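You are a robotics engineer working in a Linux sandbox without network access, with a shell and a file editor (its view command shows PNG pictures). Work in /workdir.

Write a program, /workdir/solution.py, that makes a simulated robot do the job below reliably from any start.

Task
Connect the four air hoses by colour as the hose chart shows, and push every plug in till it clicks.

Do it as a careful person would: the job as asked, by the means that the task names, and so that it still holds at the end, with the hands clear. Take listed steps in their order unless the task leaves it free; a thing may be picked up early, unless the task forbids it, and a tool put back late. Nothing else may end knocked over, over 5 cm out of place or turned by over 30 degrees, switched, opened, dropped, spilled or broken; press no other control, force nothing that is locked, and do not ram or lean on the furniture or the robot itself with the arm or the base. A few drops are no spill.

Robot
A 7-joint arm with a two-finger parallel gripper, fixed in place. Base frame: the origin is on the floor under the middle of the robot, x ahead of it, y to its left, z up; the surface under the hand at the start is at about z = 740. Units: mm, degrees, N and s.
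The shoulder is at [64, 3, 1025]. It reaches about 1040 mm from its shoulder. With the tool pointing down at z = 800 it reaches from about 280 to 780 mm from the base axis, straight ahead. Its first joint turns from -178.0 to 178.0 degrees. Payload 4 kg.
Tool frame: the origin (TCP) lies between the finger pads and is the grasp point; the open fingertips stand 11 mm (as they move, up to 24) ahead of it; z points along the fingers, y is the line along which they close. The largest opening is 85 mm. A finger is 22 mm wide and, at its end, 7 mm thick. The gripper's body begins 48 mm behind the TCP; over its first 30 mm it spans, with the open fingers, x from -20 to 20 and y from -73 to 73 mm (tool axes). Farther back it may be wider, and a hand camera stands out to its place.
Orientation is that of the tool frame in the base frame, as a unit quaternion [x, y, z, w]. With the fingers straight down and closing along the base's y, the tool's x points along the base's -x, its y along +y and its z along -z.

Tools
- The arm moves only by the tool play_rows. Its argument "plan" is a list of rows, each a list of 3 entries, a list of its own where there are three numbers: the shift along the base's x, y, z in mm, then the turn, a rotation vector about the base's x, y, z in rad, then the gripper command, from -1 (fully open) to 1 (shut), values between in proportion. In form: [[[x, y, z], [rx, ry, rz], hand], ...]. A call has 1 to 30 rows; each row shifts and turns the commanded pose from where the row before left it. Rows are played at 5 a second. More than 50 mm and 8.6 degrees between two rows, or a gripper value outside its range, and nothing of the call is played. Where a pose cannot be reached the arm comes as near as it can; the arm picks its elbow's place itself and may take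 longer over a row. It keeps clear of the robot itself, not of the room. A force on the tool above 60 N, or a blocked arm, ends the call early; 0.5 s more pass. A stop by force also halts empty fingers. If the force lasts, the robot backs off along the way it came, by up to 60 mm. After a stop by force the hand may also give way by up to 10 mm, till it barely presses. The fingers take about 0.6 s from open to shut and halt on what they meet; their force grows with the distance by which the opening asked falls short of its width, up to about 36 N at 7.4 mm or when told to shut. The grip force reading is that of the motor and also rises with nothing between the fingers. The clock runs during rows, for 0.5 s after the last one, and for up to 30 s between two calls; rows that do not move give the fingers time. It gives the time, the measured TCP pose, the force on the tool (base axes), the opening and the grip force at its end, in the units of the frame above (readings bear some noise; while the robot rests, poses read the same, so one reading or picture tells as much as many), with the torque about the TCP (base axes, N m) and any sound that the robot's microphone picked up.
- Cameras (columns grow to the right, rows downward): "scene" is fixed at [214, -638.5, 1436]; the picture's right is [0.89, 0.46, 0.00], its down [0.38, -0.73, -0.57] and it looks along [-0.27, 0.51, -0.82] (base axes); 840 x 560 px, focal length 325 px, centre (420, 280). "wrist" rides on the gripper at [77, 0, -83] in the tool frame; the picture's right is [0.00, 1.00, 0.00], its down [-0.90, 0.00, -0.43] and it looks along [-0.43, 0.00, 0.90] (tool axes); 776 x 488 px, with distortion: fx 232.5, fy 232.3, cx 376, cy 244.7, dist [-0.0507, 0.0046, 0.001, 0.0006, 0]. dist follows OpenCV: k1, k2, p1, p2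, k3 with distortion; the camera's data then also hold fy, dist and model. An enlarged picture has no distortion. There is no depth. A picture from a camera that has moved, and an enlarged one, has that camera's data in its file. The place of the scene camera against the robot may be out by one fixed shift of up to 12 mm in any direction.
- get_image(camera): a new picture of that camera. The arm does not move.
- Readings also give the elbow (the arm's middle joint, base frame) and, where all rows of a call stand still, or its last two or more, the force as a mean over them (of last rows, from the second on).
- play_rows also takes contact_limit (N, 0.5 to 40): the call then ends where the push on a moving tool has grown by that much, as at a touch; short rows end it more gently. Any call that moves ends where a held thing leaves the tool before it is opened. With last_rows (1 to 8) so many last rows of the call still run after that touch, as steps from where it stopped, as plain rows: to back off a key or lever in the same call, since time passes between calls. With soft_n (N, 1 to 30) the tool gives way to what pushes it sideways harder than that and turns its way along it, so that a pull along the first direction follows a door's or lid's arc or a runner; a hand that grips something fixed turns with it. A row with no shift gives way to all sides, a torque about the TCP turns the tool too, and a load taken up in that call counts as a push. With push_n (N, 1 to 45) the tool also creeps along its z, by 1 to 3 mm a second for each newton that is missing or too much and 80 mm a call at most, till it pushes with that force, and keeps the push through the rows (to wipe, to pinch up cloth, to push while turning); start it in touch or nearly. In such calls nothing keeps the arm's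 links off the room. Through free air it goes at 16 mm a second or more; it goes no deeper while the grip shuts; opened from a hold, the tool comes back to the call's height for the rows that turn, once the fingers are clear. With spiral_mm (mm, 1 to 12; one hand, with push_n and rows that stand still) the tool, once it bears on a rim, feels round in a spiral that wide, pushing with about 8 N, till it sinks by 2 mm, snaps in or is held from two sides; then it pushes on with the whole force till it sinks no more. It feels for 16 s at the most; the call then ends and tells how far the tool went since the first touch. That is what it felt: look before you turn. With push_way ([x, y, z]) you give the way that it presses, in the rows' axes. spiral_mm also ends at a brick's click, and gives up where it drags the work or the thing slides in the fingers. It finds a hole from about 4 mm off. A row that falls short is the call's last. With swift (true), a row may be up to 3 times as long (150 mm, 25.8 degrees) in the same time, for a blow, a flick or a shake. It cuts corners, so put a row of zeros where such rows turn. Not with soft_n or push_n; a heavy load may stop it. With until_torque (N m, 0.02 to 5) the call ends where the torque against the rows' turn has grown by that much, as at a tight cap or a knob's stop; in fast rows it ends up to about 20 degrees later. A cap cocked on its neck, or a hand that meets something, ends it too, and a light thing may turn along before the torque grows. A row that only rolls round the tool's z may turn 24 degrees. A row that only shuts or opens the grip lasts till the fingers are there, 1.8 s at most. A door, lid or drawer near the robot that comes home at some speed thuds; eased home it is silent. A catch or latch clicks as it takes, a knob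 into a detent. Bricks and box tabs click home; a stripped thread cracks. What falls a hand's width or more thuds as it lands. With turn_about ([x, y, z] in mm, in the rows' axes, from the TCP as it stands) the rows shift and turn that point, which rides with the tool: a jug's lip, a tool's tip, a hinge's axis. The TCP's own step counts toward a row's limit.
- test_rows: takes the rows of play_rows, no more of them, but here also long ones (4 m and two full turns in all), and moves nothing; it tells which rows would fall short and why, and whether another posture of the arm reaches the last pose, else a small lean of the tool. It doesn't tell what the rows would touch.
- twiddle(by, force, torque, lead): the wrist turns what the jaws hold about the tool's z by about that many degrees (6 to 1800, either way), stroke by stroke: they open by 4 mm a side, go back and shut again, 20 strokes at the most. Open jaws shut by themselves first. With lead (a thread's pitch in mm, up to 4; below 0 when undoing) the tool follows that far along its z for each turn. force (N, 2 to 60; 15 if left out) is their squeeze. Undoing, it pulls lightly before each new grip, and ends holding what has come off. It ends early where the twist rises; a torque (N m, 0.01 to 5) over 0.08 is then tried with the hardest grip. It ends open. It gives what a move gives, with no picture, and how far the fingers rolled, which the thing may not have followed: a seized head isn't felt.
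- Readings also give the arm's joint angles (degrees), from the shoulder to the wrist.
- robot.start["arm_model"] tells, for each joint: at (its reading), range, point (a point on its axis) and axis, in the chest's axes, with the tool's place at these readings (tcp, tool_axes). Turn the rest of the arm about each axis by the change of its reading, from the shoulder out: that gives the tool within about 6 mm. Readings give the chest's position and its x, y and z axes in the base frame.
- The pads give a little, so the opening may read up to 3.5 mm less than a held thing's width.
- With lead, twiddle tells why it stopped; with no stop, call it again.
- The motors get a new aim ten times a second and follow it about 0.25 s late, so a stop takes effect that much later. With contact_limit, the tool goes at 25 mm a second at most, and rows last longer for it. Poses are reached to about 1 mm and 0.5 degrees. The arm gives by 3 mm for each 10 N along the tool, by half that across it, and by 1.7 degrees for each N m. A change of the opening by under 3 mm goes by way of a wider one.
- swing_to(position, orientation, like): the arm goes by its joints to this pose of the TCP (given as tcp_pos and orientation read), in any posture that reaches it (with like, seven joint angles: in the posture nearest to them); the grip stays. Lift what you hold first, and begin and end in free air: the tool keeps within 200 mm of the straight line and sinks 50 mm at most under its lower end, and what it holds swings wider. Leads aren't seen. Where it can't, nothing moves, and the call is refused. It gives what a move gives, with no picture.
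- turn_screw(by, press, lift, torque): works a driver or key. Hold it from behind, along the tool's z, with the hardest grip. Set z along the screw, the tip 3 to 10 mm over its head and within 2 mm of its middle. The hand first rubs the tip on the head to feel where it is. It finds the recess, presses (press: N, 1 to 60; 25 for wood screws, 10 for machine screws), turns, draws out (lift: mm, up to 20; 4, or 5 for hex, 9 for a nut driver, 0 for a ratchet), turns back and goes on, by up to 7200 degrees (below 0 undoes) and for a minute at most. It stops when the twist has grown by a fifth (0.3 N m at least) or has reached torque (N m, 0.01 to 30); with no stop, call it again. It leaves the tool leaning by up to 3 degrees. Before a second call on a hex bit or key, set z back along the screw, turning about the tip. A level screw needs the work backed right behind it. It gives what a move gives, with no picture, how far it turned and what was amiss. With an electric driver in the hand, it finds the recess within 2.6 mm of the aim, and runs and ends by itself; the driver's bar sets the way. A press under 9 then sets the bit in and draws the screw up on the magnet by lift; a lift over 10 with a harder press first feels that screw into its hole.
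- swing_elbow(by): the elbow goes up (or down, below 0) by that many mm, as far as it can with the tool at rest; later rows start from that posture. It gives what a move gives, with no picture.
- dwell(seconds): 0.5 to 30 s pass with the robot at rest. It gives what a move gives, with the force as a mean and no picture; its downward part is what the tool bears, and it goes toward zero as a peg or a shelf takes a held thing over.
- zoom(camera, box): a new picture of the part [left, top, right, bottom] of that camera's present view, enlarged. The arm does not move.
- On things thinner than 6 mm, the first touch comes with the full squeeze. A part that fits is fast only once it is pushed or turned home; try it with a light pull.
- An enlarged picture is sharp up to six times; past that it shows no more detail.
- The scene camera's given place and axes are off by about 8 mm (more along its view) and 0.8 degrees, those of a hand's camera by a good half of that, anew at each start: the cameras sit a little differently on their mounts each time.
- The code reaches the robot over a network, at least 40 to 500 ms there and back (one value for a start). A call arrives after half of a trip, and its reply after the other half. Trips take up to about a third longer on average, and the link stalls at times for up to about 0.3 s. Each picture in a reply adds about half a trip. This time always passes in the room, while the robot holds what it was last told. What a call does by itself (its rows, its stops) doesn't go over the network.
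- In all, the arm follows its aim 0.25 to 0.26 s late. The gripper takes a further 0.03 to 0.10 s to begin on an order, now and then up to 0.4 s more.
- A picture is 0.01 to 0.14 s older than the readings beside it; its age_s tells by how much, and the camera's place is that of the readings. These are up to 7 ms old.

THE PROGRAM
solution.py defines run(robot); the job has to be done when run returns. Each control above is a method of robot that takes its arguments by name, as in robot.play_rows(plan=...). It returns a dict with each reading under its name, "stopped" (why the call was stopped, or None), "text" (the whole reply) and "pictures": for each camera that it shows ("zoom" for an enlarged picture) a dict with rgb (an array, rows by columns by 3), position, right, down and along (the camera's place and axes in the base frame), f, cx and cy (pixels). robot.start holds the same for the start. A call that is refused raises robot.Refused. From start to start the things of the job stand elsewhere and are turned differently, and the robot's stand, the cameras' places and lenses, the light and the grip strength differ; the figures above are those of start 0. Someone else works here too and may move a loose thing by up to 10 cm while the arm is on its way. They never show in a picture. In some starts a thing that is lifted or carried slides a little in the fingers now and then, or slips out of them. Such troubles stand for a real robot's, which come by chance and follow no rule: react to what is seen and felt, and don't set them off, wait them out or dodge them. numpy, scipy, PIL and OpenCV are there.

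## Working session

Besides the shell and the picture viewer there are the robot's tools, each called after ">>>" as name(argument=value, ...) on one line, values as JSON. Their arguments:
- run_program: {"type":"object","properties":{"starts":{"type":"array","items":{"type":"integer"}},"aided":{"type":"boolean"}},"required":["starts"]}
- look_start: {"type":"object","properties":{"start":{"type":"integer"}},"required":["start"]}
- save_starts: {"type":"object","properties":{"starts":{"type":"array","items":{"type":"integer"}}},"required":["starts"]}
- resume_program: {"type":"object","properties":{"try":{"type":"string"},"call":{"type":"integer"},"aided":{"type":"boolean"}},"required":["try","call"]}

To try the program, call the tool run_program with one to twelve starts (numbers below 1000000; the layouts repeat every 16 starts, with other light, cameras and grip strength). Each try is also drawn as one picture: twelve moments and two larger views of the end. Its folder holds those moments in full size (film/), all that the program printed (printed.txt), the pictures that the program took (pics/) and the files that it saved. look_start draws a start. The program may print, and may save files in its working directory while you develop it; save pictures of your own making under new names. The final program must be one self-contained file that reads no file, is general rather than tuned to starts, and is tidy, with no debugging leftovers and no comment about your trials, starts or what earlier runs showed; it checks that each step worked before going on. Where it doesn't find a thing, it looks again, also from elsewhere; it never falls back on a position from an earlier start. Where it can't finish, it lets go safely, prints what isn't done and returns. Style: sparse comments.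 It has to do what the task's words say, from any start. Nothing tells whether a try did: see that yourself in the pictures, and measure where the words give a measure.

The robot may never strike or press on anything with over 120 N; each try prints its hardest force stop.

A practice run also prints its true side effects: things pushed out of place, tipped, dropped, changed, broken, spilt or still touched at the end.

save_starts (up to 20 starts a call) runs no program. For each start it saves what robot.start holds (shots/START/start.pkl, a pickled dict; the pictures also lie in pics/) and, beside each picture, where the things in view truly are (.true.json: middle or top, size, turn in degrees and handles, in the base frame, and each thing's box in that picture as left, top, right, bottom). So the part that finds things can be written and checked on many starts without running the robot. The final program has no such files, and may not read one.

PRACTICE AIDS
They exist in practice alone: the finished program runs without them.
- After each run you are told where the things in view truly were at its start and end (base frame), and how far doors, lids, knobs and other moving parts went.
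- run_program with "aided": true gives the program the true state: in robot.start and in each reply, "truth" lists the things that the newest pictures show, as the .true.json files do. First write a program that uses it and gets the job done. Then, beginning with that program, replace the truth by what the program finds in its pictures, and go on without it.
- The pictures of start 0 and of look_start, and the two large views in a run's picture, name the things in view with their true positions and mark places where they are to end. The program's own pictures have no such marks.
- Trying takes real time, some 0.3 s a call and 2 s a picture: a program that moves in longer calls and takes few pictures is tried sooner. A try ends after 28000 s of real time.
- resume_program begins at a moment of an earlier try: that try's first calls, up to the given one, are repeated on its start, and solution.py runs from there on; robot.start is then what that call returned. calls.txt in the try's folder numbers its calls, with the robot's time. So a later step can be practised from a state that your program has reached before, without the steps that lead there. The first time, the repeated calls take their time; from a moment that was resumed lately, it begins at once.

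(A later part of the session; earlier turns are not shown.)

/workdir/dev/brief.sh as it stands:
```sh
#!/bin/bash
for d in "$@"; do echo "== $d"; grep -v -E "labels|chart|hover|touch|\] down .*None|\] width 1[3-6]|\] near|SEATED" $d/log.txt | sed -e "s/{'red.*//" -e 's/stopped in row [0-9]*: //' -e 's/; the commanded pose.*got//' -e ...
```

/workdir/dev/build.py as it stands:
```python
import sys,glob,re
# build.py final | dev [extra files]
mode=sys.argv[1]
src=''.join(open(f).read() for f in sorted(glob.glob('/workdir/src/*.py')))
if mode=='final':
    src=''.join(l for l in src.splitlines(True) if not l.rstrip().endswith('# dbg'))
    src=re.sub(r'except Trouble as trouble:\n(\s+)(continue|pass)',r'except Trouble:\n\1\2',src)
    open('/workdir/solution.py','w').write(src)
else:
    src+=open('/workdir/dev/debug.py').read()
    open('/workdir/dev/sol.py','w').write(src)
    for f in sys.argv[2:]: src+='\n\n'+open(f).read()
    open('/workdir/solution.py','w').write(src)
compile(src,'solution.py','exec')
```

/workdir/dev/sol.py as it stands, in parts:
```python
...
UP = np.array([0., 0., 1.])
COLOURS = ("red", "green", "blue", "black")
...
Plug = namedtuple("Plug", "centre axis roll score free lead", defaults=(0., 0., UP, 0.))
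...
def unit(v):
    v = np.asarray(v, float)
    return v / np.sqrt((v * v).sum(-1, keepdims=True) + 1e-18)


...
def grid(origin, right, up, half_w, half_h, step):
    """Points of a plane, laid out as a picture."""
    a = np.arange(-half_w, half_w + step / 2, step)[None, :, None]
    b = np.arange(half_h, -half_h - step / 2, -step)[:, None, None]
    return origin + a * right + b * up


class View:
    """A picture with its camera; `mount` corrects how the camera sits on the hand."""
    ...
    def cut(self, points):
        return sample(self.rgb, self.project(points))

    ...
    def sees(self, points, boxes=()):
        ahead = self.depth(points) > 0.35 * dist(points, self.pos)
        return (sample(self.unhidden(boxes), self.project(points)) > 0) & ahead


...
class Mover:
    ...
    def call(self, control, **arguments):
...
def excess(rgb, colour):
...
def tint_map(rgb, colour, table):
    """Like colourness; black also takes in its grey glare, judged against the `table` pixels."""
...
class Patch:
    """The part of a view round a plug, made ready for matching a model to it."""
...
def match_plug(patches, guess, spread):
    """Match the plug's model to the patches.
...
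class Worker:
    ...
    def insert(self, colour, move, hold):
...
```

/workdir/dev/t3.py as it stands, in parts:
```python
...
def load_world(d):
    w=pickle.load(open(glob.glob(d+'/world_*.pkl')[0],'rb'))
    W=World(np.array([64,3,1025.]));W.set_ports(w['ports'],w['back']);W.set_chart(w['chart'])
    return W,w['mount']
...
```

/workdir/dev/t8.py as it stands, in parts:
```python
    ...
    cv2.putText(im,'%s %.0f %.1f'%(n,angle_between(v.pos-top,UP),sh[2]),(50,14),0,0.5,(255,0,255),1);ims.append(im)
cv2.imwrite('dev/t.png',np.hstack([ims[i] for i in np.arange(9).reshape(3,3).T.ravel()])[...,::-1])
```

>>> resume_program(try="016_start5", call=122, aided=true)

```text
start 5: the program ran to its end; ended at 506 s after 81 calls; force stops 0; side effects: none; picture: runs/021_start5/film.png
truly, at the start (base frame, mm): blue air hose middle [537.0, 265.0, 743.0]; blue hose plug middle [545.0, 144.0, 747.0], turned 91.0 degrees; blue hose plug middle [588.0, 156.0, 747.0], turned 114.0 degrees; red air hose middle [457.0, 209.0, 743.0]; red hose plug middle [391.0, 109.0, 747.0], turned 94.0 degrees; red hose plug middle [432.0, 91.0, 747.0], turned 62.0 degrees; green air hose middle [508.0, -375.0, 743.0]; green hose plug middle [424.0, -302.0, 747.0], turned 70.0 degrees; green hose plug middle [453.0, -260.0, 747.0], turned 105.0 degrees; black air hose middle [482.0, -481.0, 743.0]; black hose plug middle [440.0, -367.0, 747.0], turned 54.0 degrees; black hose plug middle [498.0, -359.0, 747.0], turned -82.0 degrees; hose chart middle [733.0, -226.0, 873.0], turned -104.0 degrees
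truly, at the end (base frame, mm): blue air hose middle [537.0, 265.0, 743.0]; blue hose plug middle [545.0, 144.0, 747.0], turned 75.0 degrees; blue hose plug middle [588.0, 156.0, 747.0], turned 114.0 degrees; red air hose middle [468.0, -46.0, 780.0]; red hose plug middle [544.0, -90.0, 807.0], turned 42.0 degrees; red hose plug middle [503.0, 114.0, 747.0], turned 164.0 degrees; green air hose middle [508.0, -375.0, 743.0]; green hose plug middle [424.0, -302.0, 747.0], turned 70.0 degrees; green hose plug middle [453.0, -260.0, 747.0], turned 105.0 degrees; black air hose middle [482.0, -481.0, 743.0]; black hose plug middle [440.0, -367.0, 747.0], turned 54.0 degrees; black hose plug middle [498.0, -359.0, 747.0], turned -82.0 degrees; hose chart middle [733.0, -226.0, 873.0], turned -104.0 degrees
```

```bash
cd /workdir && cat runs/021_start5/log.txt; tail -n 22 runs/021_start5/trace.txt | cut -c1-210
```

```text
[109] CHECK 2 1.18 3 2.8
[124] PLAN press 2 cost 0.08 aim [-110.   35.]
[130] pushed 20 [ 0.31 -0.06  2.33] [-4.3  1.3 19.3] [None] None 14.1
[145] CHECK 2 1.24 3 0.73
124 91 get_image {'camera': 'wrist'} None None None None [] {}
125 96 play_rows {'plan': 2} 443.5 [501.8, -23.3, 1008.5] [0.0, -0.4, 0.1] 25.8 [  43   31   53   87   -4   76 -154] {'mean force': '[-0.09, 0.0, -0.21]'}
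126 98 swing_to {} 447.0 [556.8, -52.4, 908.0] [-0.7, 0.0, 0.2] 25.8 [  11   45    0   75   30   81 -132] {}
127 99 play_rows {'plan': 4, 'contact_limit': 4} 451.6 [550.3, -74.1, 821.4] [0.6, 1.0, 0.6] 25.8 [  10   51    2   81   31   69 -136] {}
128 100 swing_to {} 452.7 [549.7, -73.9, 821.5] [-0.6, -0.9, -1.4] 25.8 [  10   51    2   82   31   69 -136] {}
129 100 play_rows {'plan': 2} 454.2 [549.9, -73.8, 821.7] [1.4, -0.1, 0.4] 14.1 [  10   51    2   82   31   69 -136] {'mean force': '[0.32, -0.27, 0.15]'}
130 102 play_rows {'plan': 8, 'push_n': 20, 'push_way': [0, 0, -1]} 456.6 [549.9, -73.5, 819.3] [-4.3, 1.3, 19.3] 14.1 [  11   52    2   81   31   70 -137] {'mean force': '[-3.64, 1.03, 16.99]'}
131 104 play_rows {'plan': 8, 'push_n': 2, 'push_way': [0, 0, -1]} 459.1 [549.7, -73.7, 819.5] [-0.8, -0.5, 2.6] 14.1 [  11   52    2   82   31   69 -136] {'mean force': '[-0.56, -0.37, 4.02]'}
132 105 play_rows {'plan': 2} 460.6 [549.5, -73.3, 818.9] [0.3, 0.7, -0.3] 26.2 [  11   52    2   82   31   69 -136] {'mean force': '[0.27, 0.07, 0.66]'}
133 107 play_rows {'plan': 5, 'contact_limit': 4} 467.9 [557.6, -52.4, 971.7] [-0.1, 0.2, -0.6] 26.2 [  12   41    1   70   29   89 -127] {}
134 108 play_rows {'plan': 2, 'contact_limit': 4} 471.9 [557.0, -50.6, 1051.5] [-0.6, -1.2, 0.7] 26.2 [  13   38    2   62   29   99 -121] {}
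135 110 swing_to {} 476.2 [492.9, -2.2, 1017.5] [-0.5, 0.1, 0.0] 26.2 [  7  31 -18  81  34  93 -67] {}
136 111 swing_to {} 479.9 [424.4, 40.4, 1005.5] [-0.3, 0.0, 0.2] 26.2 [ -1  25 -44 100  42  88 -14] {}
137 112 swing_to {} 483.6 [362.0, 57.8, 1000.2] [0.0, -0.1, 0.4] 26.2 [ -6  19 -65 119  49  82  39] {}
138 114 zoom {'camera': 'wrist', 'box': [366, 185, 485, 260]} None None None None [] {'6.40 times; it has a': ''}
139 116 swing_to {} 488.9 [362.6, -8.7, 991.2] [-0.6, 0.2, 0.0] 26.2 [-55  24 -94 119  45  76  93] {}
140 117 swing_to {} 492.6 [342.0, -77.1, 1045.5] [0.4, 0.9, -0.1] 26.2 [-104   30 -128  121   41   71  145] {}
141 118 zoom {'camera': 'wrist', 'box': [329, 222, 449, 297]} None None None None [] {'6.43 times; it has a': ''}
142 121 swing_to {} 497.5 [615.9, -242.3, 1131.7] [-0.7, -0.3, 0.8] 26.2 [-88  32 -82 107  77  17 143] {}
143 122 swing_to {} 501.2 [626.9, -297.4, 1114.1] [1.3, 0.5, 0.0] 26.2 [-78  32 -41  95 113 -36 138] {}
144 123 swing_to {} 504.9 [361.9, -295.9, 1000.2] [0.2, 0.5, -0.6] 26.2 [-66  32   0  84 150 -88 133] {}
145 124 zoom {'camera': 'wrist', 'box': [286, 199, 405, 274]} None None None None [] {'6.42 times; it has a': ''}
```

```bash
cd /workdir && python3 dev/build.py dev && df -h /workdir | tail -1 && du -sh runs
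```

```text
/dev/vda        252G  9.1G   73G  12% /
7.7G	runs
```

>>> run_program(starts=[4,6,7,9,11,12], aided=true)

```text
start 4: the program ran to its end; ended at 2571 s after 1006 calls; force stops 0; side effects: none; picture: runs/022_start4/film.png
truly, at the start (base frame, mm): blue air hose middle [690.0, -382.0, 743.0]; blue hose plug middle [570.0, -388.0, 747.0], turned 14.0 degrees; blue hose plug middle [580.0, -432.0, 747.0], turned 14.0 degrees; red air hose middle [561.0, -297.0, 743.0]; red hose plug middle [441.0, -306.0, 747.0], turned 41.0 degrees; red hose plug middle [453.0, -349.0, 747.0], turned 13.0 degrees; green air hose middle [-41.0, -688.0, 743.0]; green hose plug middle [39.0, -598.0, 747.0], turned 36.0 degrees; green hose plug middle [66.0, -634.0, 747.0], turned 3.0 degrees; black air hose middle [175.0, -708.0, 743.0]; black hose plug middle [177.0, -588.0, 747.0], turned 76.0 degrees; black hose plug middle [221.0, -597.0, 747.0], turned 44.0 degrees
truly, at the end (base frame, mm): blue air hose middle [358.0, -464.0, 830.0]; blue hose plug middle [434.0, -477.0, 807.0], turned 58.0 degrees; blue hose plug middle [215.0, -470.0, 807.0], turned -102.0 degrees; red air hose middle [413.0, -432.0, 814.0]; red hose plug middle [346.0, -339.0, 807.0], turned 9.0 degrees; red hose plug middle [392.0, -520.0, 807.0], turned 147.0 degrees; green air hose middle [286.0, -484.0, 823.0]; green hose plug middle [349.0, -562.0, 807.0], turned 11.0 degrees; green hose plug middle [173.0, -512.0, 807.0], turned -51.0 degrees; black air hose middle [362.0, -488.0, 848.0]; black hose plug middle [307.0, -604.0, 807.0], turned 33.0 degrees; black hose plug middle [303.0, -381.0, 807.0], turned -68.0 degrees; hose chart middle [467.0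, -748.0, 873.0], turned -148.0 degrees

start 6: the program ran to its end; ended at 2304 s after 816 calls; force stops 0; side effects: none; picture: runs/022_start6/film.png
truly, at the start (base frame, mm): blue air hose middle [673.0, -286.0, 743.0]; blue hose plug middle [559.0, -326.0, 747.0], turned 31.0 degrees; blue hose plug middle [582.0, -364.0, 747.0], turned 30.0 degrees; red air hose middle [504.0, -93.0, 743.0]; red hose plug middle [428.0, -186.0, 747.0], turned 88.0 degrees; red hose plug middle [468.0, -207.0, 747.0], turned 60.0 degrees; green air hose middle [11.0, -604.0, 743.0]; green hose plug middle [116.0, -545.0, 747.0], turned 17.0 degrees; green hose plug middle [130.0, -587.0, 747.0], turned -16.0 degrees; black air hose middle [195.0, -732.0, 743.0]; black hose plug middle [237.0, -619.0, 747.0], turned 57.0 degrees; black hose plug middle [275.0, -642.0, 747.0], turned 24.0 degrees
truly, at the end (base frame, mm): blue air hose middle [400.0, -431.0, 848.0]; blue hose plug middle [505.0, -406.0, 807.0], turned 79.0 degrees; blue hose plug middle [286.0, -399.0, 807.0], turned 130.0 degrees; red air hose middle [486.0, -356.0, 810.0]; red hose plug middle [417.0, -268.0, 807.0], turned 27.0 degrees; red hose plug middle [462.0, -448.0, 807.0], turned 178.0 degrees; green air hose middle [355.0, -416.0, 819.0]; green hose plug middle [420.0, -491.0, 807.0], turned 52.0 degrees; green hose plug middle [244.0, -442.0, 807.0], turned -71.0 degrees; black air hose middle [422.0, -415.0, 845.0]; black hose plug middle [378.0, -533.0, 807.0], turned 21.0 degrees; black hose plug middle [374.0, -311.0, 807.0], turned -51.0 degrees

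start 7: the program ran to its end; ended at 2127 s after 829 calls; force stops 0; side effects: none; picture: runs/022_start7/film.png
truly, at the start (base frame, mm): blue air hose middle [718.0, -207.0, 743.0]; blue hose plug middle [600.0, -230.0, 747.0], turned 23.0 degrees; blue hose plug middle [616.0, -272.0, 747.0], turned 22.0 degrees; red air hose middle [508.0, -71.0, 743.0]; red hose plug middle [389.0, -86.0, 747.0], turned 44.0 degrees; red hose plug middle [403.0, -129.0, 747.0], turned 16.0 degrees; green air hose middle [17.0, -561.0, 743.0]; green hose plug middle [92.0, -467.0, 747.0], turned 39.0 degrees; green hose plug middle [121.0, -502.0, 747.0], turned 6.0 degrees; black air hose middle [209.0, -671.0, 743.0]; black hose plug middle [235.0, -554.0, 747.0], turned 65.0 degrees; black hose plug middle [277.0, -572.0, 747.0], turned 32.0 degrees
truly, at the end (base frame, mm): blue air hose middle [385.0, -391.0, 848.0]; blue hose plug middle [505.0, -335.0, 807.0], turned 49.0 degrees; blue hose plug middle [286.0, -328.0, 807.0], turned 102.0 degrees; red air hose middle [394.0, -306.0, 811.0]; red hose plug middle [462.0, -378.0, 807.0], turned 17.0 degrees; red hose plug middle [417.0, -197.0, 807.0], turned 151.0 degrees; green air hose middle [350.0, -343.0, 813.0]; green hose plug middle [420.0, -420.0, 807.0], turned 50.0 degrees; green hose plug middle [243.0, -371.0, 807.0], turned -35.0 degrees; black air hose middle [409.0, -346.0, 834.0]; black hose plug middle [378.0, -463.0, 807.0], turned 30.0 degrees; black hose plug middle [374.0, -240.0, 807.0], turned -87.0 degrees

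start 9: the program ran to its end; ended at 2047 s after 869 calls; force stops 0; side effects: none; picture: runs/022_start9/film.png
truly, at the start (base frame, mm): blue air hose middle [679.0, -107.0, 743.0]; blue hose plug middle [597.0, -195.0, 747.0], turned 59.0 degrees; blue hose plug middle [635.0, -219.0, 747.0], turned 58.0 degrees; red air hose middle [573.0, -147.0, 743.0]; red hose plug middle [522.0, -252.0, 747.0], turned 80.0 degrees; red hose plug middle [563.0, -270.0, 747.0], turned 96.0 degrees; green air hose middle [31.0, -493.0, 743.0]; green hose plug middle [141.0, -443.0, 747.0], turned -24.0 degrees; green hose plug middle [151.0, -487.0, 747.0], turned -30.0 degrees; black air hose middle [159.0, -669.0, 743.0]; black hose plug middle [246.0, -586.0, 747.0], turned 31.0 degrees; black hose plug middle [270.0, -624.0, 747.0], turned -2.0 degrees
truly, at the end (base frame, mm): blue air hose middle [428.0, -424.0, 849.0]; blue hose plug middle [540.0, -371.0, 807.0], turned 75.0 degrees; blue hose plug middle [321.0, -364.0, 807.0], turned 69.0 degrees; red air hose middle [507.0, -316.0, 805.0]; red hose plug middle [452.0, -233.0, 807.0], turned -30.0 degrees; red hose plug middle [498.0, -413.0, 807.0], turned 164.0 degrees; green air hose middle [367.0, -489.0, 822.0]; green hose plug middle [279.0, -406.0, 807.0], turned 22.0 degrees; green hose plug middle [455.0, -455.0, 807.0], turned -48.0 degrees; black air hose middle [426.0, -382.0, 824.0]; black hose plug middle [413.0, -498.0, 807.0], turned 14.0 degrees; black hose plug middle [409.0, -275.0, 807.0], turned -39.0 degrees

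start 11: the program ran to its end; ended at 2205 s after 881 calls; force stops 0; side effects: none; picture: runs/022_start11/film.png
truly, at the start (base frame, mm): blue air hose middle [708.0, -149.0, 743.0]; blue hose plug middle [620.0, -231.0, 747.0], turned 55.0 degrees; blue hose plug middle [656.0, -258.0, 747.0], turned 54.0 degrees; red air hose middle [657.0, -57.0, 743.0]; red hose plug middle [577.0, -147.0, 747.0], turned 85.0 degrees; red hose plug middle [616.0, -170.0, 747.0], turned 57.0 degrees; green air hose middle [150.0, -504.0, 743.0]; green hose plug middle [256.0, -447.0, 747.0], turned 15.0 degrees; green hose plug middle [270.0, -490.0, 747.0], turned -17.0 degrees; black air hose middle [200.0, -629.0, 743.0]; black hose plug middle [308.0, -575.0, 747.0], turned 14.0 degrees; black hose plug middle [320.0, -618.0, 747.0], turned -19.0 degrees
truly, at the end (base frame, mm): blue air hose middle [521.0, -362.0, 811.0]; blue hose plug middle [392.0, -364.0, 807.0], turned 18.0 degrees; blue hose plug middle [611.0, -371.0, 807.0], turned 88.0 degrees; red air hose middle [605.0, -316.0, 822.0]; red hose plug middle [523.0, -233.0, 807.0], turned 101.0 degrees; red hose plug middle [570.0, -413.0, 807.0], turned 172.0 degrees; green air hose middle [442.0, -484.0, 820.0]; green hose plug middle [350.0, -406.0, 807.0], turned 61.0 degrees; green hose plug middle [527.0, -456.0, 807.0], turned -53.0 degrees; black air hose middle [532.0, -387.0, 843.0]; black hose plug middle [480.0, -275.0, 807.0], turned 83.0 degrees; black hose plug middle [484.0, -498.0, 807.0], turned -47.0 degrees; hose chart middle [596.0, -679.0, 873.0], turned -145.0 degrees

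start 12: the program ran to its end; ended at 2921 s after 1132 calls; force stops 0; side effects: none; picture: runs/022_start12/film.png
truly, at the start (base frame, mm): blue air hose middle [872.0, -208.0, 743.0]; blue hose plug middle [772.0, -275.0, 747.0], turned 46.0 degrees; blue hose plug middle [804.0, -307.0, 747.0], turned 45.0 degrees; red air hose middle [749.0, -59.0, 743.0]; red hose plug middle [669.0, -150.0, 747.0], turned 85.0 degrees; red hose plug middle [708.0, -173.0, 747.0], turned 57.0 degrees; green air hose middle [209.0, -552.0, 743.0]; green hose plug middle [239.0, -435.0, 747.0], turned 63.0 degrees; green hose plug middle [280.0, -454.0, 747.0], turned 30.0 degrees; black air hose middle [288.0, -724.0, 743.0]; black hose plug middle [360.0, -628.0, 747.0], turned 40.0 degrees; black hose plug middle [390.0, -661.0, 747.0], turned 8.0 degrees
truly, at the end (base frame, mm): blue air hose middle [528.0, -374.0, 818.0]; blue hose plug middle [427.0, -399.0, 807.0], turned -30.0 degrees; blue hose plug middle [646.0, -406.0, 807.0], turned -7.0 degrees; red air hose middle [632.0, -348.0, 809.0]; red hose plug middle [558.0, -268.0, 807.0], turned 69.0 degrees; red hose plug middle [605.0, -449.0, 807.0], turned -140.0 degrees; green air hose middle [476.0, -517.0, 817.0]; green hose plug middle [385.0, -441.0, 807.0], turned 68.0 degrees; green hose plug middle [562.0, -491.0, 807.0], turned -52.0 degrees; black air hose middle [571.0, -410.0, 845.0]; black hose plug middle [516.0, -311.0, 807.0], turned 179.0 degrees; black hose plug middle [519.0, -534.0, 807.0], turned 57.0 degrees; hose chart middle [689.0, -636.0, 873.0], turned -137.0 degrees
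```

```bash
cd /workdir && cat > dev/brief.py <<'EOF'
import sys,re
# brief.py dirs[:lo-hi] : condensed log
for d in sys.argv[1:]:
    d,_,rng=d.partition(':');lo,hi=(map(int,rng.split('-')) if rng else (0,9999))
    print('==',d);out=[]
    for l in open(d+'/log.txt'):
        m=re.match(r'\[(\d+)\]',l)
        if m and not lo<=int(m[1])<=hi: continue
        if re.search(r'labels|chart|hover|touch|\] down .*None|\] width|\] near|calibration|keep failed|\] (shift|direct) ',l): continue
        l=re.sub(r"\{'red.*",'',l.strip());l=re.sub(r'stopped in row \d+: ','',l);l=re.sub(r'; the commanded pose (now lies.*?got|is now the measured one)','',l)
        l=l.replace('the force on the tool changed by as much as was asked','').replace('it sank and bears again, or is held from two sides','SANK').replace('|0.00)',')').replace(' lead 0.0','').replace(',-0|','|').replace(',0|','|').replace(',-0)',')').replace(',0)',')').replace('inspect','I').replace(' flip ','/').replace('lean ','').replace('PLAN ','P ').replace(' cost','').replace('None ','- ').replace('TROUBLE the','!')
        l=re.sub(r' +',' ',l);l=re.sub(r' \([^)]*\|0\.[0-3]\d\)','',l);l=re.sub(r' easy .*','',l)
        if 'SEATED' in l:
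            while 'pushed' in out[-1]: out.pop()
            out[-1]+=' OK';continue
        m=re.match(r"\[\d+\] pushed 20 \[(.*?)\].* ([\d.]+)$",l)
        if m and 'P press' in out[-1]: out[-1]+=' dz %.1f'%float(m[1].split()[2]);continue
        if ' CHECK ' in l:
            t=l.split()[2:];t='%s:%s/%s'%(t[0],t[3],t[2])
            if out and 'CHECK' in out[-1]: out[-1]+=' '+t
            else: out.append(l.split()[0]+' CHECK '+t)
            continue
        m=re.match(r"\[\d+\] stopped \[(.*?)\]",l)
        if m: out[-1]+=' ~%.0f'%sum(float(x)**2 for x in m[1].split())**.5;continue
        if ' P ' in l:
            while out and re.match(r'\[\d+\] I ',out[-1]): out.pop()
        if l.split()[1:2]==['!'] and out: out[-1]+=' '+l.split(' ',1)[1];continue
        out.append(l[:190])
    print('\n'.join(out))
EOF
python3 dev/brief.py runs/022_start{4,6,7,9,11,12}; cat runs/022*/printed.txt
```

```text
== runs/022_start4
[60] P black - 1.69 -25/-1 lead 38.0 from (269,-43,7|-147) to (338,-0,17|-135)
[87] P black - 5.78 0/1 from (265,-97,7|-170|0.73) to (359,-99,17|-165)
[114] P red - 0.52 0/1 from (-126,-116,7|-29|0.75) to (-181,-139,17|-15)
[124] stopped the held thing left the tool [ 0.7 -0.6 -0.5] 0.0 ! red end slipped in the fingers
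[140] P red - 1.44 0/-1 from (-126,-120,7|-29|0.74) to (-181,-139,17|-15)
[166] P red 2 1.85 45/1 from (-104,-76,7|-25|0.79) to (60,1,91|-55)
[174] TROUBLE a hose lies right beside the red plug
[187] P red 2 4.68 45/1 from (-176,-144,7|-32|0.73) to (60,1,91|165)
[196] TROUBLE a hose lies right beside the red plug
[227] P red - 2.07 -25/1 lead 38.0 from (-138,-60,7|-25) to (-206,-66,17|15)
[273] P red 2 4.33 45/1 from (-171,-57,7|11|0.75) to (60,1,91|-55) OK
[305] P red A 3.63 55/1 from (-148,-140,7|-125|0.77) to (-33,-160,91|-155)
[315] TROUBLE a hose lies right beside the red plug
[324] P red - 1.7 0/1 lead 62.0 from (-115,-92,7|-122) to (-139,-88,17|-165)
[352] P red A 5.13 45/1 from (-184,-114,7|-132|0.72) to (-33,-160,91|-155) OK
[388] P green 3 4.25 22/1 from (368,-191,7|173|0.79) to (120,1,90|-25) OK
[423] P green D 2.58 22/1 from (297,-182,9|15,-9|0.75) to (211,-158,90|-65) OK
[458] P blue 1 5.34 10/-1 from (-160,33,7|-31|0.78) to (0,0,91|-155) OK
[495] P black - 0.92 0/1 from (288,-24,7|-171|0.71) to (359,-59,17|135)
[543] P black 4 4.02 22/1 from (342,-114,7|167|0.71) to (180,2,90|-35) OK
[582] P blue - 3.35 -45/1 from (-103,50,7|-173|0.73) to (-221,-59,17|-165)
[608] P blue C 10.44 55/1 from (-217,-68,7|-164|0.77) to (151,-158,91|-85) OK
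[645] P black - 6.94 50/1 from (339,-39,7|9|0.69) to (399,-99,17|-15)
[673] P black B 2.62 55/1 from (398,-99,7|-11|0.70) to (27,-160,90|-55) OK
[728] CHECK 2:1.21/3 A:1.63/2 3:0.63/3 D:1.16/3 1:1.32/3 4:0.69/3 C:1.11/3 B:1.09/3
[742] P press 2 14.03 aim [-50. 35.] dz 3.4
[766] P press A 0.07 aim [-150. 35.] dz 0.1
[790] P press 3 10.5 aim [40. 35.] dz 0.3
[814] P press D 0.2 aim [-20. 45.] dz 1.2
[839] P press 1 8.49 aim [-150. 45.] dz 1.1
[865] P press 4 0.14 aim [-0. 55.] dz 0.6
[893] P press C 1.35 aim [-30. 80.]
[896] TROUBLE swing_to was refused: it found no way there; nothing moved
[911] P press B 0.08 aim [20. 35.] dz 0.3
[951] CHECK 2:0.99/3 A:1.64/2 3:0.52/3 D:1.62/3 1:0.86/3 4:2.71/3 C:0.88/3 B:1.34/3
[966] P press 4 0.09 aim [10. 35.] dz 0.7
[1006] CHECK 2:0.94/3 A:1.49/2 3:0.53/3 D:1.25/3 1:0.9/3 4:0.49/3 C:0.99/3 B:1.46/3
== runs/022_start6
[46] P blue - 1.1 -25/1 from (-85,26,7|-14|0.79) to (-180,61,17|-15)
[75] P blue - 0.43 0/1 from (-96,-17,7|-2|0.79) to (-180,-59,17|-15)
[117] P red - 0.43 0/1 from (-100,-210,7|18|0.76) to (-180,-219,17|15)
[146] P red 2 1.12 55/1 from (-116,-168,7|5|0.78) to (60,0,91|-55) OK
[179] P red - 3.59 -25/1 from (-102,-161,7|-112|0.73) to (-180,-139,17|-135)
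[203] P red A 1.42 55/1 from (-182,-141,7|-134|0.81) to (-33,-160,91|-135)
[213] TROUBLE a hose lies right beside the red plug
[222] P red - 1.45 0/1 lead 38.0 from (-156,-113,7|-134) to (-155,-26,17|165)
[251] P red A 4.89 10/-1 from (-195,-25,7|-173|0.77) to (-33,-160,91|-135) OK
[289] P green 3 2.14 55/1 from (376,-175,7|154|0.74) to (120,1,91|5) OK
[329] P green - 1.15 -25/1 from (274,-106,7|-5|0.74) to (360,-99,17|-15)
[355] P green D 6.73 45/1 from (358,-98,7|-8|0.72) to (212,-158,91|-55) OK
[389] P blue 1 5.33 22/-1 from (-183,-63,7|-19|0.80) to (0,0,91|-175) OK
[428] P black 4 3.56 10/-1 from (342,-37,7|-165|0.71) to (180,2,90|-25) OK
[465] P blue - 2.41 30/1 from (-146,139,7|122|0.72) to (-220,61,17|165)
[494] P blue C 4.05 55/1 from (-225,61,7|166|0.69) to (152,-159,90|-155) OK
[529] P black B 6.15 35/1 from (292,0,7|-34|0.70) to (27,-160,90|-35) OK
[585] CHECK 2:0.87/3 A:1.44/3 3:0.96/3 D:1.04/3 1:1.0/3 4:1.09/3 C:1.14/3 B:1.16/3
[601] P press 2 11.59 aim [ 40. -35.] dz -0.5
[625] P press A 2.64 aim [-90. 80.] dz 0.3
[650] P press 3 14.69 aim [50. 35.] dz 0.4
[674] P press D 0.21 aim [180. -55.] dz -0.3
[701] P press 1 6.42 aim [ 50. -35.] dz -5.0
[726] P press 4 0.11 aim [-150. -35.] dz 0.6
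[750] P press C 1.24 aim [ 80. -35.] dz 0.1
[775] P press B 0.16 aim [-160. -35.] dz 0.4
[816] CHECK 2:0.8/3 A:1.0/3 3:0.79/3 D:0.98/3 1:0.74/3 4:0.74/3 C:1.26/3 B:1.2/3
== runs/022_start7
[72] P red - 4.25 50/1 from (-76,-217,7|-27|0.78) to (-181,-140,17|15)
[81] down [0.59 0.1 3.5 ]  ! fingers met something beside the plug
[95] P red - 5.67 30/-1 from (-76,-217,7|-27|0.78) to (-181,-140,17|15)
[104] down [ 0.97 -0.79 6.07]  ~3 ! fingers met something beside the plug
[119] P red - 6.81 30/1 from (-76,-217,7|-27|0.79) to (-181,-140,17|15)
[128] down [0.77 0.86 5.27]  ! fingers met something beside the plug
[151] P red - 1.42 0/1 lead 38.0 from (-109,-200,7|-27) to (-207,-147,17|15)
[180] P red 2 1.99 55/1 from (-97,-255,7|-10|0.68) to (60,-0,91|155) OK
[216] P red A 3.02 45/1 from (-122,-181,10|161,-17|0.74) to (-35,-160,90|-135)
[224] TROUBLE a hose lies right beside the red plug
[235] P red - 2.21 -25/1 lead 38.0 from (-86,-193,12|161) to (-156,-93,17|-165)
[265] P red A 1.54 55/1 from (-185,-102,7|-179|0.75) to (-35,-160,90|-135) OK
[304] P green 3 2.58 45/1 from (385,-200,7|175|0.70) to (120,-0,91|5) OK
[338] P green D 2.99 55/1 from (321,-115,7|-8|0.78) to (209,-161,91|-45) OK
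[376] P blue - 0.9 0/1 from (-124,36,7|-24|0.78) to (-181,60,17|45)
[404] P blue 1 6.99 55/1 from (-144,-4,7|9|0.78) to (0,0,90|-175) OK
[442] P black - 4.52 -25/1 from (330,5,7|-159|0.71) to (359,20,17|135)
[473] P black 4 2.75 35/-1 from (347,-37,7|-178|0.67) to (180,-1,90|-15) OK
[513] P blue C 5.83 45/1 from (-156,57,7|148|0.79) to (149,-160,91|-165) OK
[547] P black B 10.32 45/1 from (322,23,7|-13|0.73) to (25,-160,91|-25) OK
[601] CHECK 2:0.72/3 A:0.95/3 3:0.73/3 D:1.24/3 1:0.68/2 4:1.08/3 C:1.06/3 B:0.65/3
[616] P press 2 9.84 aim [ 50. -35.] dz 0.2
[640] P press A 0.09 aim [-140. 45.] dz 0.5
[664] P press 3 14.61 aim [50. 35.] dz 3.9
[688] P press D 0.21 aim [-170. -55.] dz 1.9
[714] P press 1 0.12 aim [ 60. -45.] dz 1.6
[739] P press 4 5.28 aim [-120. -35.] dz -0.2
[763] P press C 8.42 aim [-150. 35.] dz 0.7
[790] P press B 2.77 aim [20. 35.] dz 4.2
[829] CHECK 2:0.6/3 A:0.92/3 3:0.86/2 D:1.3/3 1:0.54/1 4:0.91/3 C:1.19/3 B:0.49/3
== runs/022_start9
[89] P red - 2.39 50/1 from (-72,-97,7|22|0.80) to (-181,-220,17|15)
[119] P red - 1.31 0/1 from (-88,-56,7|23|0.78) to (-141,60,17|45)
[165] P red 2 1.38 55/1 from (-141,63,7|48|0.73) to (60,0,91|-55) OK
[216] P red - 1.58 -25/1 from (-102,-198,7|-110|0.70) to (-181,-140,17|-165)
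[245] P red A 2.08 45/1 from (-183,-137,7|-134|0.81) to (-35,-160,91|-135)
[256] stopped the held thing left the tool [ 0.5 0.5 -0.2] 0.0 ! red end slipped in the fingers
[269] P red A 5.52 55/1 from (-162,-131,7|-127|0.76) to (-35,-160,91|-125)
[278] TROUBLE a hose lies right beside the red plug
[290] P red - 2.76 0/1 lead 77.0 from (-119,-72,7|-123) to (-129,6,17|165)
[319] P red A 6.21 35/1 from (-205,13,7|-167|0.72) to (-35,-160,91|-135) OK
[357] P green 3 2.0 55/1 from (358,-192,7|149|0.75) to (120,-0,90|-85) OK
[393] P green - 5.38 -45/1 from (281,-158,7|-67|0.75) to (359,-100,17|-15)
[404] stopped the held thing left the tool [-0.5 -0.1 0.2] 0.0 ! green end slipped in the fingers
[417] P green D 5.23 45/1 from (297,-137,7|-67|0.73) to (210,-160,90|-55) OK
[453] P blue 1 4.86 45/1 from (-177,-86,7|10|0.80) to (0,0,91|-155) OK
[491] P black 4 2.93 35/1 from (362,-55,7|168|0.75) to (180,0,90|-35) OK
[526] P blue - 2.19 0/1 from (-151,-35,7|125|0.77) to (-181,-180,17|-135)
[553] P blue C 9.66 45/1 from (-189,-183,7|-155|0.78) to (150,-160,90|-155) OK
[585] P black B 11.09 45/1 from (362,-4,7|32|0.72) to (25,-160,91|-25) OK
[643] CHECK 2:0.96/3 A:0.97/3 3:0.8/3 D:1.36/3 1:0.95/3 4:0.78/2 C:1.29/3 B:1.34/3
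[659] P press 2 7.68 aim [-50. 45.] dz 0.7
[685] P press A 0.1 aim [ 50. -35.] dz 0.4
[709] P press 3 12.42 aim [-140. 35.] dz 0.1
[733] P press D 0.7 aim [-10. 35.] dz 0.1
[758] P press 1 5.16 aim [-100. 35.] dz 0.8
[783] P press 4 5.4 aim [-0. 55.] dz 0.9
[808] P press C 0.11 aim [-120. 35.] dz 0.3
[832] P press B 0.08 aim [60. 35.] dz 0.7
[869] CHECK 2:0.98/3 A:0.74/3 3:0.82/3 D:1.23/3 1:0.94/3 4:0.99/2 C:1.23/3 B:1.15/3
== runs/022_start11
[47] P blue - 4.16 50/1 from (-108,-91,7|8|0.74) to (-183,-221,17|14)
[91] P red - 0.73 0/1 from (-139,-180,7|10|0.79) to (-303,-221,17|14)
[119] P red 2 5.39 22/1 from (-294,-235,7|-4|0.69) to (60,-1,91|-166)
[127] TROUBLE a hose lies right beside the red plug
[140] P red 2 4.86 45/-1 from (-149,-137,7|4|0.79) to (60,-1,91|-56) OK
[171] P red A 2.98 22/1 from (-160,-128,7|-116|0.79) to (-38,-159,91|-126)
[180] TROUBLE a hose lies right beside the red plug
[189] P red - 2.28 25/1 lead 47.0 from (-140,-88,7|-129) to (-151,10,17|164)
[218] P red - 5.25 -25/1 lead 132.0 from (-80,59,7|-141) to (-93,-79,17|-166)
[248] P red A 8.42 55/1 from (-209,-47,7|163|0.71) to (-38,-159,91|-126)
[255] down [-0.14 0.31 1.65]  OK
[285] P green - 1.24 -25/-1 from (303,-202,7|151|0.75) to (357,-221,17|164)
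[314] P green 3 2.12 45/-1 from (325,-164,7|163|0.79) to (120,-2,91|-96) OK
[345] P green D 6.64 22/1 from (294,-161,7|-63|0.75) to (207,-163,90|-46) OK
[380] P blue - 1.15 0/1 from (-122,-42,7|14|0.71) to (-183,-181,17|14)
[408] P blue - 3.86 -25/1 from (-179,-180,7|-34|0.83) to (-223,-101,17|44)
[436] P blue 1 11.18 10/-1 from (-220,-97,7|-7|0.71) to (0,0,91|-136) OK
[476] P black 4 3.55 45/-1 from (381,-37,7|150|0.72) to (180,-3,90|-96) OK
[513] P blue - 1.63 -45/1 from (-173,-41,7|-142|0.81) to (-183,-181,17|-136)
[538] P blue C 8.29 35/1 from (-181,-179,7|-119|0.78) to (147,-162,91|-146) OK
[571] P black - 7.61 0/1 from (331,-68,7|-60|0.73) to (397,-101,17|-16)
[598] P black B 6.76 22/1 from (399,-94,7|-54|0.70) to (22,-160,90|-46) OK
[652] CHECK 2:0.71/3 A:0.93/3 3:0.73/3 D:0.7/3 1:0.84/3 4:0.99/3 C:0.99/3 B:1.58/3
[666] P press 2 15.18 aim [-30. 68.] dz -1.9
[695] P press A 0.15 aim [110. -35.] dz -0.0
[719] P press 3 6.4 aim [-40. 45.] dz 1.1
[744] P press D 0.2 aim [170. -45.] dz 0.7
[768] P press 1 8.6 aim [ 80. -68.] dz -0.0
[794] P press 4 0.27 aim [-20. 35.] dz 0.9
[819] P press C 0.13 aim [-110. 35.] dz 0.4
[843] P press B 0.07 aim [50. 35.] dz -0.0
[881] CHECK 2:1.08/3 A:1.38/2 3:1.01/3 D:0.68/3 1:1.26/3 4:0.78/2 C:1.22/3 B:1.33/3
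== runs/022_start12
[139] P red 2 4.35 22/1 from (-199,-166,7|14|0.69) to (60,-0,91|-155)
[147] TROUBLE a hose lies right beside the red plug
[159] P red 2 4.77 22/1 from (-210,-122,7|14|0.72) to (60,-0,91|-35) OK
[194] P red A 3.31 22/-1 from (-140,-136,7|-124|0.71) to (-36,-160,91|-125) OK
[230] P green 3 2.62 35/-1 from (294,-225,7|-160|0.76) to (120,-0,90|-95)
[238] stopped the held thing left the tool [-0.5 -0.4 1.2] 0.2 ! green end slipped in the fingers
[254] P green 3 3.39 45/1 from (286,-218,7|-165|0.78) to (120,-0,90|-95) OK
[288] P green - 1.89 0/-1 lead 62.0 from (243,-100,7|-75) to (316,-129,17|-15)
[318] P green D 3.1 22/1 from (362,-150,7|-50|0.69) to (209,-161,91|-35) OK
[355] P blue - 11.15 -25/-1 from (-184,-4,7|-1|0.77) to (-182,-20,17|-15)
[384] P blue - 1.01 -25/-1 from (-183,-18,7|-13|0.74) to (-182,-220,17|-15)
[412] P blue 1 5.87 22/-1 from (-182,-218,7|-37|0.79) to (0,0,91|-135)
[430] pushed 14 [ 1.97 1.74 -0.47] [-0.9 0.8 1.2] [None] SANK 16.1
[431] pushed 20 [2.17 1.84 0.23] [-7.5 5.8 19.8] [None] - 16.1
[438] pushed 14 [ 2.87 2.04 -0.57] [-6.8 4.4 11.8] [None] - 14.1
[439] pushed 20 [2.87 2.14 1.13] [-10.9 7.6 19.4] [None] - 14.1 ! blue plug did not click into port 1
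[465] P blue 1 4.18 55/1 from (-205,52,7|106|0.71) to (0,0,91|-155)
[477] stopped - [-0.5 0.2 -0.7] 16.0
[478] stopped - [ 0.6 0.4 -0.9] 16.0
[479] stopped - [-0.3 0.4 -0.1] 16.0
[480] stopped - [ 1.2 -0.5 0.2] 16.0
[481] stopped - [ 0.3 -0.2 0.2] 16.0
[482] stopped - [-0.2 0.2 0.1] 16.0 ! blue end was held up on its way
[508] P blue 1 7.67 35/-1 from (-207,50,7|112|0.75) to (0,0,91|-85)
[530] pushed 14 [ 1. 1.99 -1.06] [-0.8 0.3 -0.1] [None] SANK 15.7
[531] pushed 20 [-0.9 1.75 0.44] [-4.2 3.4 20.8] [None] - 15.7
[538] pushed 14 [ 0.92 1.27 -1.16] [0.2 1.7 1. ] [None] SANK 15.7
[539] pushed 20 [-0.81 1.55 0.94] [-4.1 4.4 19.8] [None] - 15.7 ! blue plug did not click into port 1
[579] P blue 1 12.09 45/-1 from (-209,48,7|81|0.71) to (0,0,91|-85) OK
[627] P black - 6.55 25/1 lead 242.0 from (552,-49,7|42) to (482,-144,17|105)
[673] P black - 5.47 30/1 from (13,-110,19|36,-39|0.62) to (-182,-220,17|45)
[704] P black 4 7.15 45/-1 from (-167,-109,12|51,-12|0.65) to (180,-1,90|-65)
[713] stopped the held thing left the tool [ 0.1 -1.4 0.7] 0.0 ! black end slipped in the fingers
[729] P black 4 2.66 55/1 from (-169,-109,11|49,-6|0.63) to (180,-1,90|-65) OK
[764] P blue C 7.14 22/-1 from (-174,-136,7|-2|0.71) to (149,-160,91|-135) OK
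[801] P black B 5.33 10/-1 from (-76,-80,18|-148,-40|0.62) to (24,-160,90|-105) OK
[852] CHECK 2:1.04/2 A:0.94/3 3:0.51/3 D:1.46/3 1:0.69/3 4:0.54/2 C:1.15/3 B:0.94/3
[865] P press 2 5.15 aim [-30. 55.] ~2 ~2 ~1 ! hand met something on its way down
[889] P press A 0.22 aim [-80. 35.] dz 0.6
[913] P press 3 0.58 aim [-50. 45.] dz 1.8
[939] P press D 0.2 aim [-170. -35.] dz 1.2
[963] P press 1 10.71 aim [40. 35.] dz 0.7
[986] P press 4 2.58 aim [-50. 35.] dz 0.4
[1012] P press C 6.37 aim [120. -35.] dz 0.3
[1036] P press B 4.41 aim [-110. -45.] dz 0.9
[1078] CHECK 2:1.22/3 A:0.72/3 3:0.5/3 D:1.07/3 1:0.87/3 4:0.47/2 C:0.89/3 B:0.91/3
[1092] P press 2 5.23 aim [-30. 55.] dz 1.2
[1132] CHECK 2:1.04/3 A:0.72/3 3:0.52/3 D:1.47/3 1:0.81/3 4:0.54/2 C:1.06/3 B:0.83/3
```

```bash
cd /workdir && cat > dev/pk.py <<'EOF'
import pickle,cv2,numpy as np,glob,sys
# pk.py cols width dir:call[:kind] ... : pictures kept just before these calls
cols,w=int(sys.argv[1]),int(sys.argv[2]);ims=[]
for a in sys.argv[3:]:
    d,n,kind=(a+':near').split(':')[:3]
    f=max((f for f in glob.glob('runs/%s/%s_*.pkl'%(d,kind)) if int(f.split('_')[-1][:-4])<=int(n)),key=lambda f:int(f.split('_')[-1][:-4]))
    d=pickle.load(open(f,'rb'))
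    for im in ([d] if isinstance(d,np.ndarray) else d if isinstance(d,list) else [d['view'][0]['rgb']] if 'view' in d else [v[0]['rgb'] for v in d['views']]):
        im=cv2.resize(im[...,::-1],(w,w*488//776),interpolation=cv2.INTER_AREA).copy();cv2.putText(im,f[5:-4],(4,16),0,0.5,(255,0,255),1);ims.append(im)
while len(ims)%cols: ims.append(ims[0]*0)
cv2.imwrite('dev/t.png',np.vstack([np.hstack(ims[i:i+cols]) for i in range(0,len(ims),cols)]))
EOF
python3 dev/pk.py 4 390 022_start4:174 022_start4:196 022_start4:315 022_start6:213 022_start7:224 022_start9:278 022_start11:127 022_start11:180 022_start12:147 022_start7:81 022_start7:104 022_start7:128 022_start12:430:hover 022_start12:434:stuck 022_start12:530:hover 022_start12:535:stuck
```

```text
(no output)
```

View /workdir/dev/t.png

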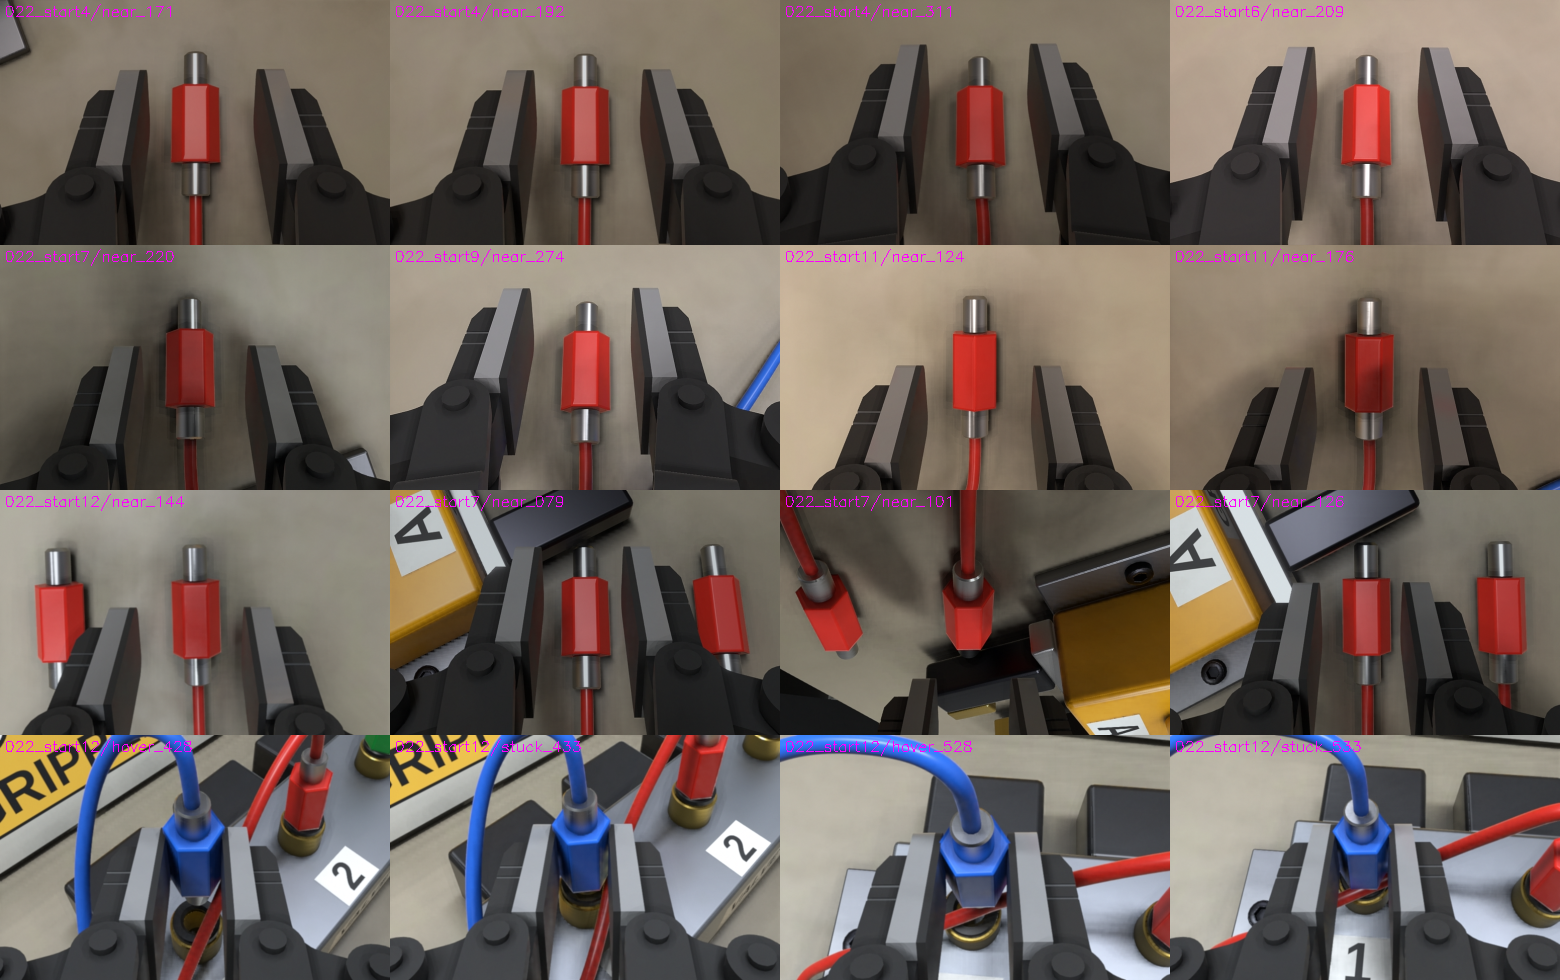

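```bash
cd /workdir && cat dev/top.py | head -30; cat > dev/t11.py <<'EOF'
import sys; sys.path.insert(0,'/workdir/dev')
from t3 import *
ims=[]
for f in ['runs/022_start4/near_171.pkl','runs/022_start11/near_124.pkl','runs/022_start7/near_220.pkl']:
    d=pickle.load(open(f,'rb'));W,mount=load_world(os.path.dirname(f));plug=Plug(*d['plug'])
    v=View(*d['view'],mount);plug=match_plug([Patch(v,plug.centre,d['colour'])],plug,(3,3,0,6,0))
    across = unit(np.cross(plug.free, plug.axis))
    points = grid(plug.centre - 4 * (plug.axis + UP), plug.axis, across, 14, 30, 0.5)
    rgb, shown, aside = v.cut(points), v.sees(points), (points - plug.centre) @ across
    m=np.dstack([shown,np.max([excess(rgb, c) for c in COLOURS[:3]], 0) > 0.4,tint_map(rgb, "black", shown) > 0.6]).astype(np.uint8)*255
    ims+=[rgb[...,::-1],m]
    print(np.median(rgb[shown],0),shown.mean())
cv2.imwrite('dev/t.png',cv2.resize(np.hstack(ims),None,fx=3,fy=3,interpolation=0))
EOF
python3 dev/t11.py; cp dev/t.png dev/t1.png; python3 dev/pk.py 3 520 022_start12:412:inspect 022_start12:508:inspect
```

```text
import sys; sys.path.insert(0,'/workdir/dev')
from t3 import *
# top.py cols files... : first view of each inspect, rectified
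cols=int(sys.argv[1]);ims=[]
for f in sys.argv[2:]:
    W,d,views,close=load_inspect(f)
    u=(d['place']-W.middle)@W.right
    c=flat(W.middle)+UP*(W.table+8)+W.right*np.clip(u*0.5,-140,140)
    im=views[0].cut(grid(c,W.right,W.back,320,215,1.22))[:350,:524].copy()
    cv2.putText(im,f.split('/')[-2][4:]+' '+f[-7:-4],(3,14),0,0.5,(255,0,255),1)
    ims.append(im)
while len(ims)%cols:ims.append(np.zeros_like(ims[0]))
cv2.imwrite('/workdir/dev/t.png',np.vstack([np.hstack(ims[i:i+cols]) for i in range(0,len(ims),cols)])[...,::-1])
[118.  81.  72.] 0.491083079599826
[147.  95.  80.] 0.6492677975931564
[78. 49. 44.] 0.5028273162244454
```

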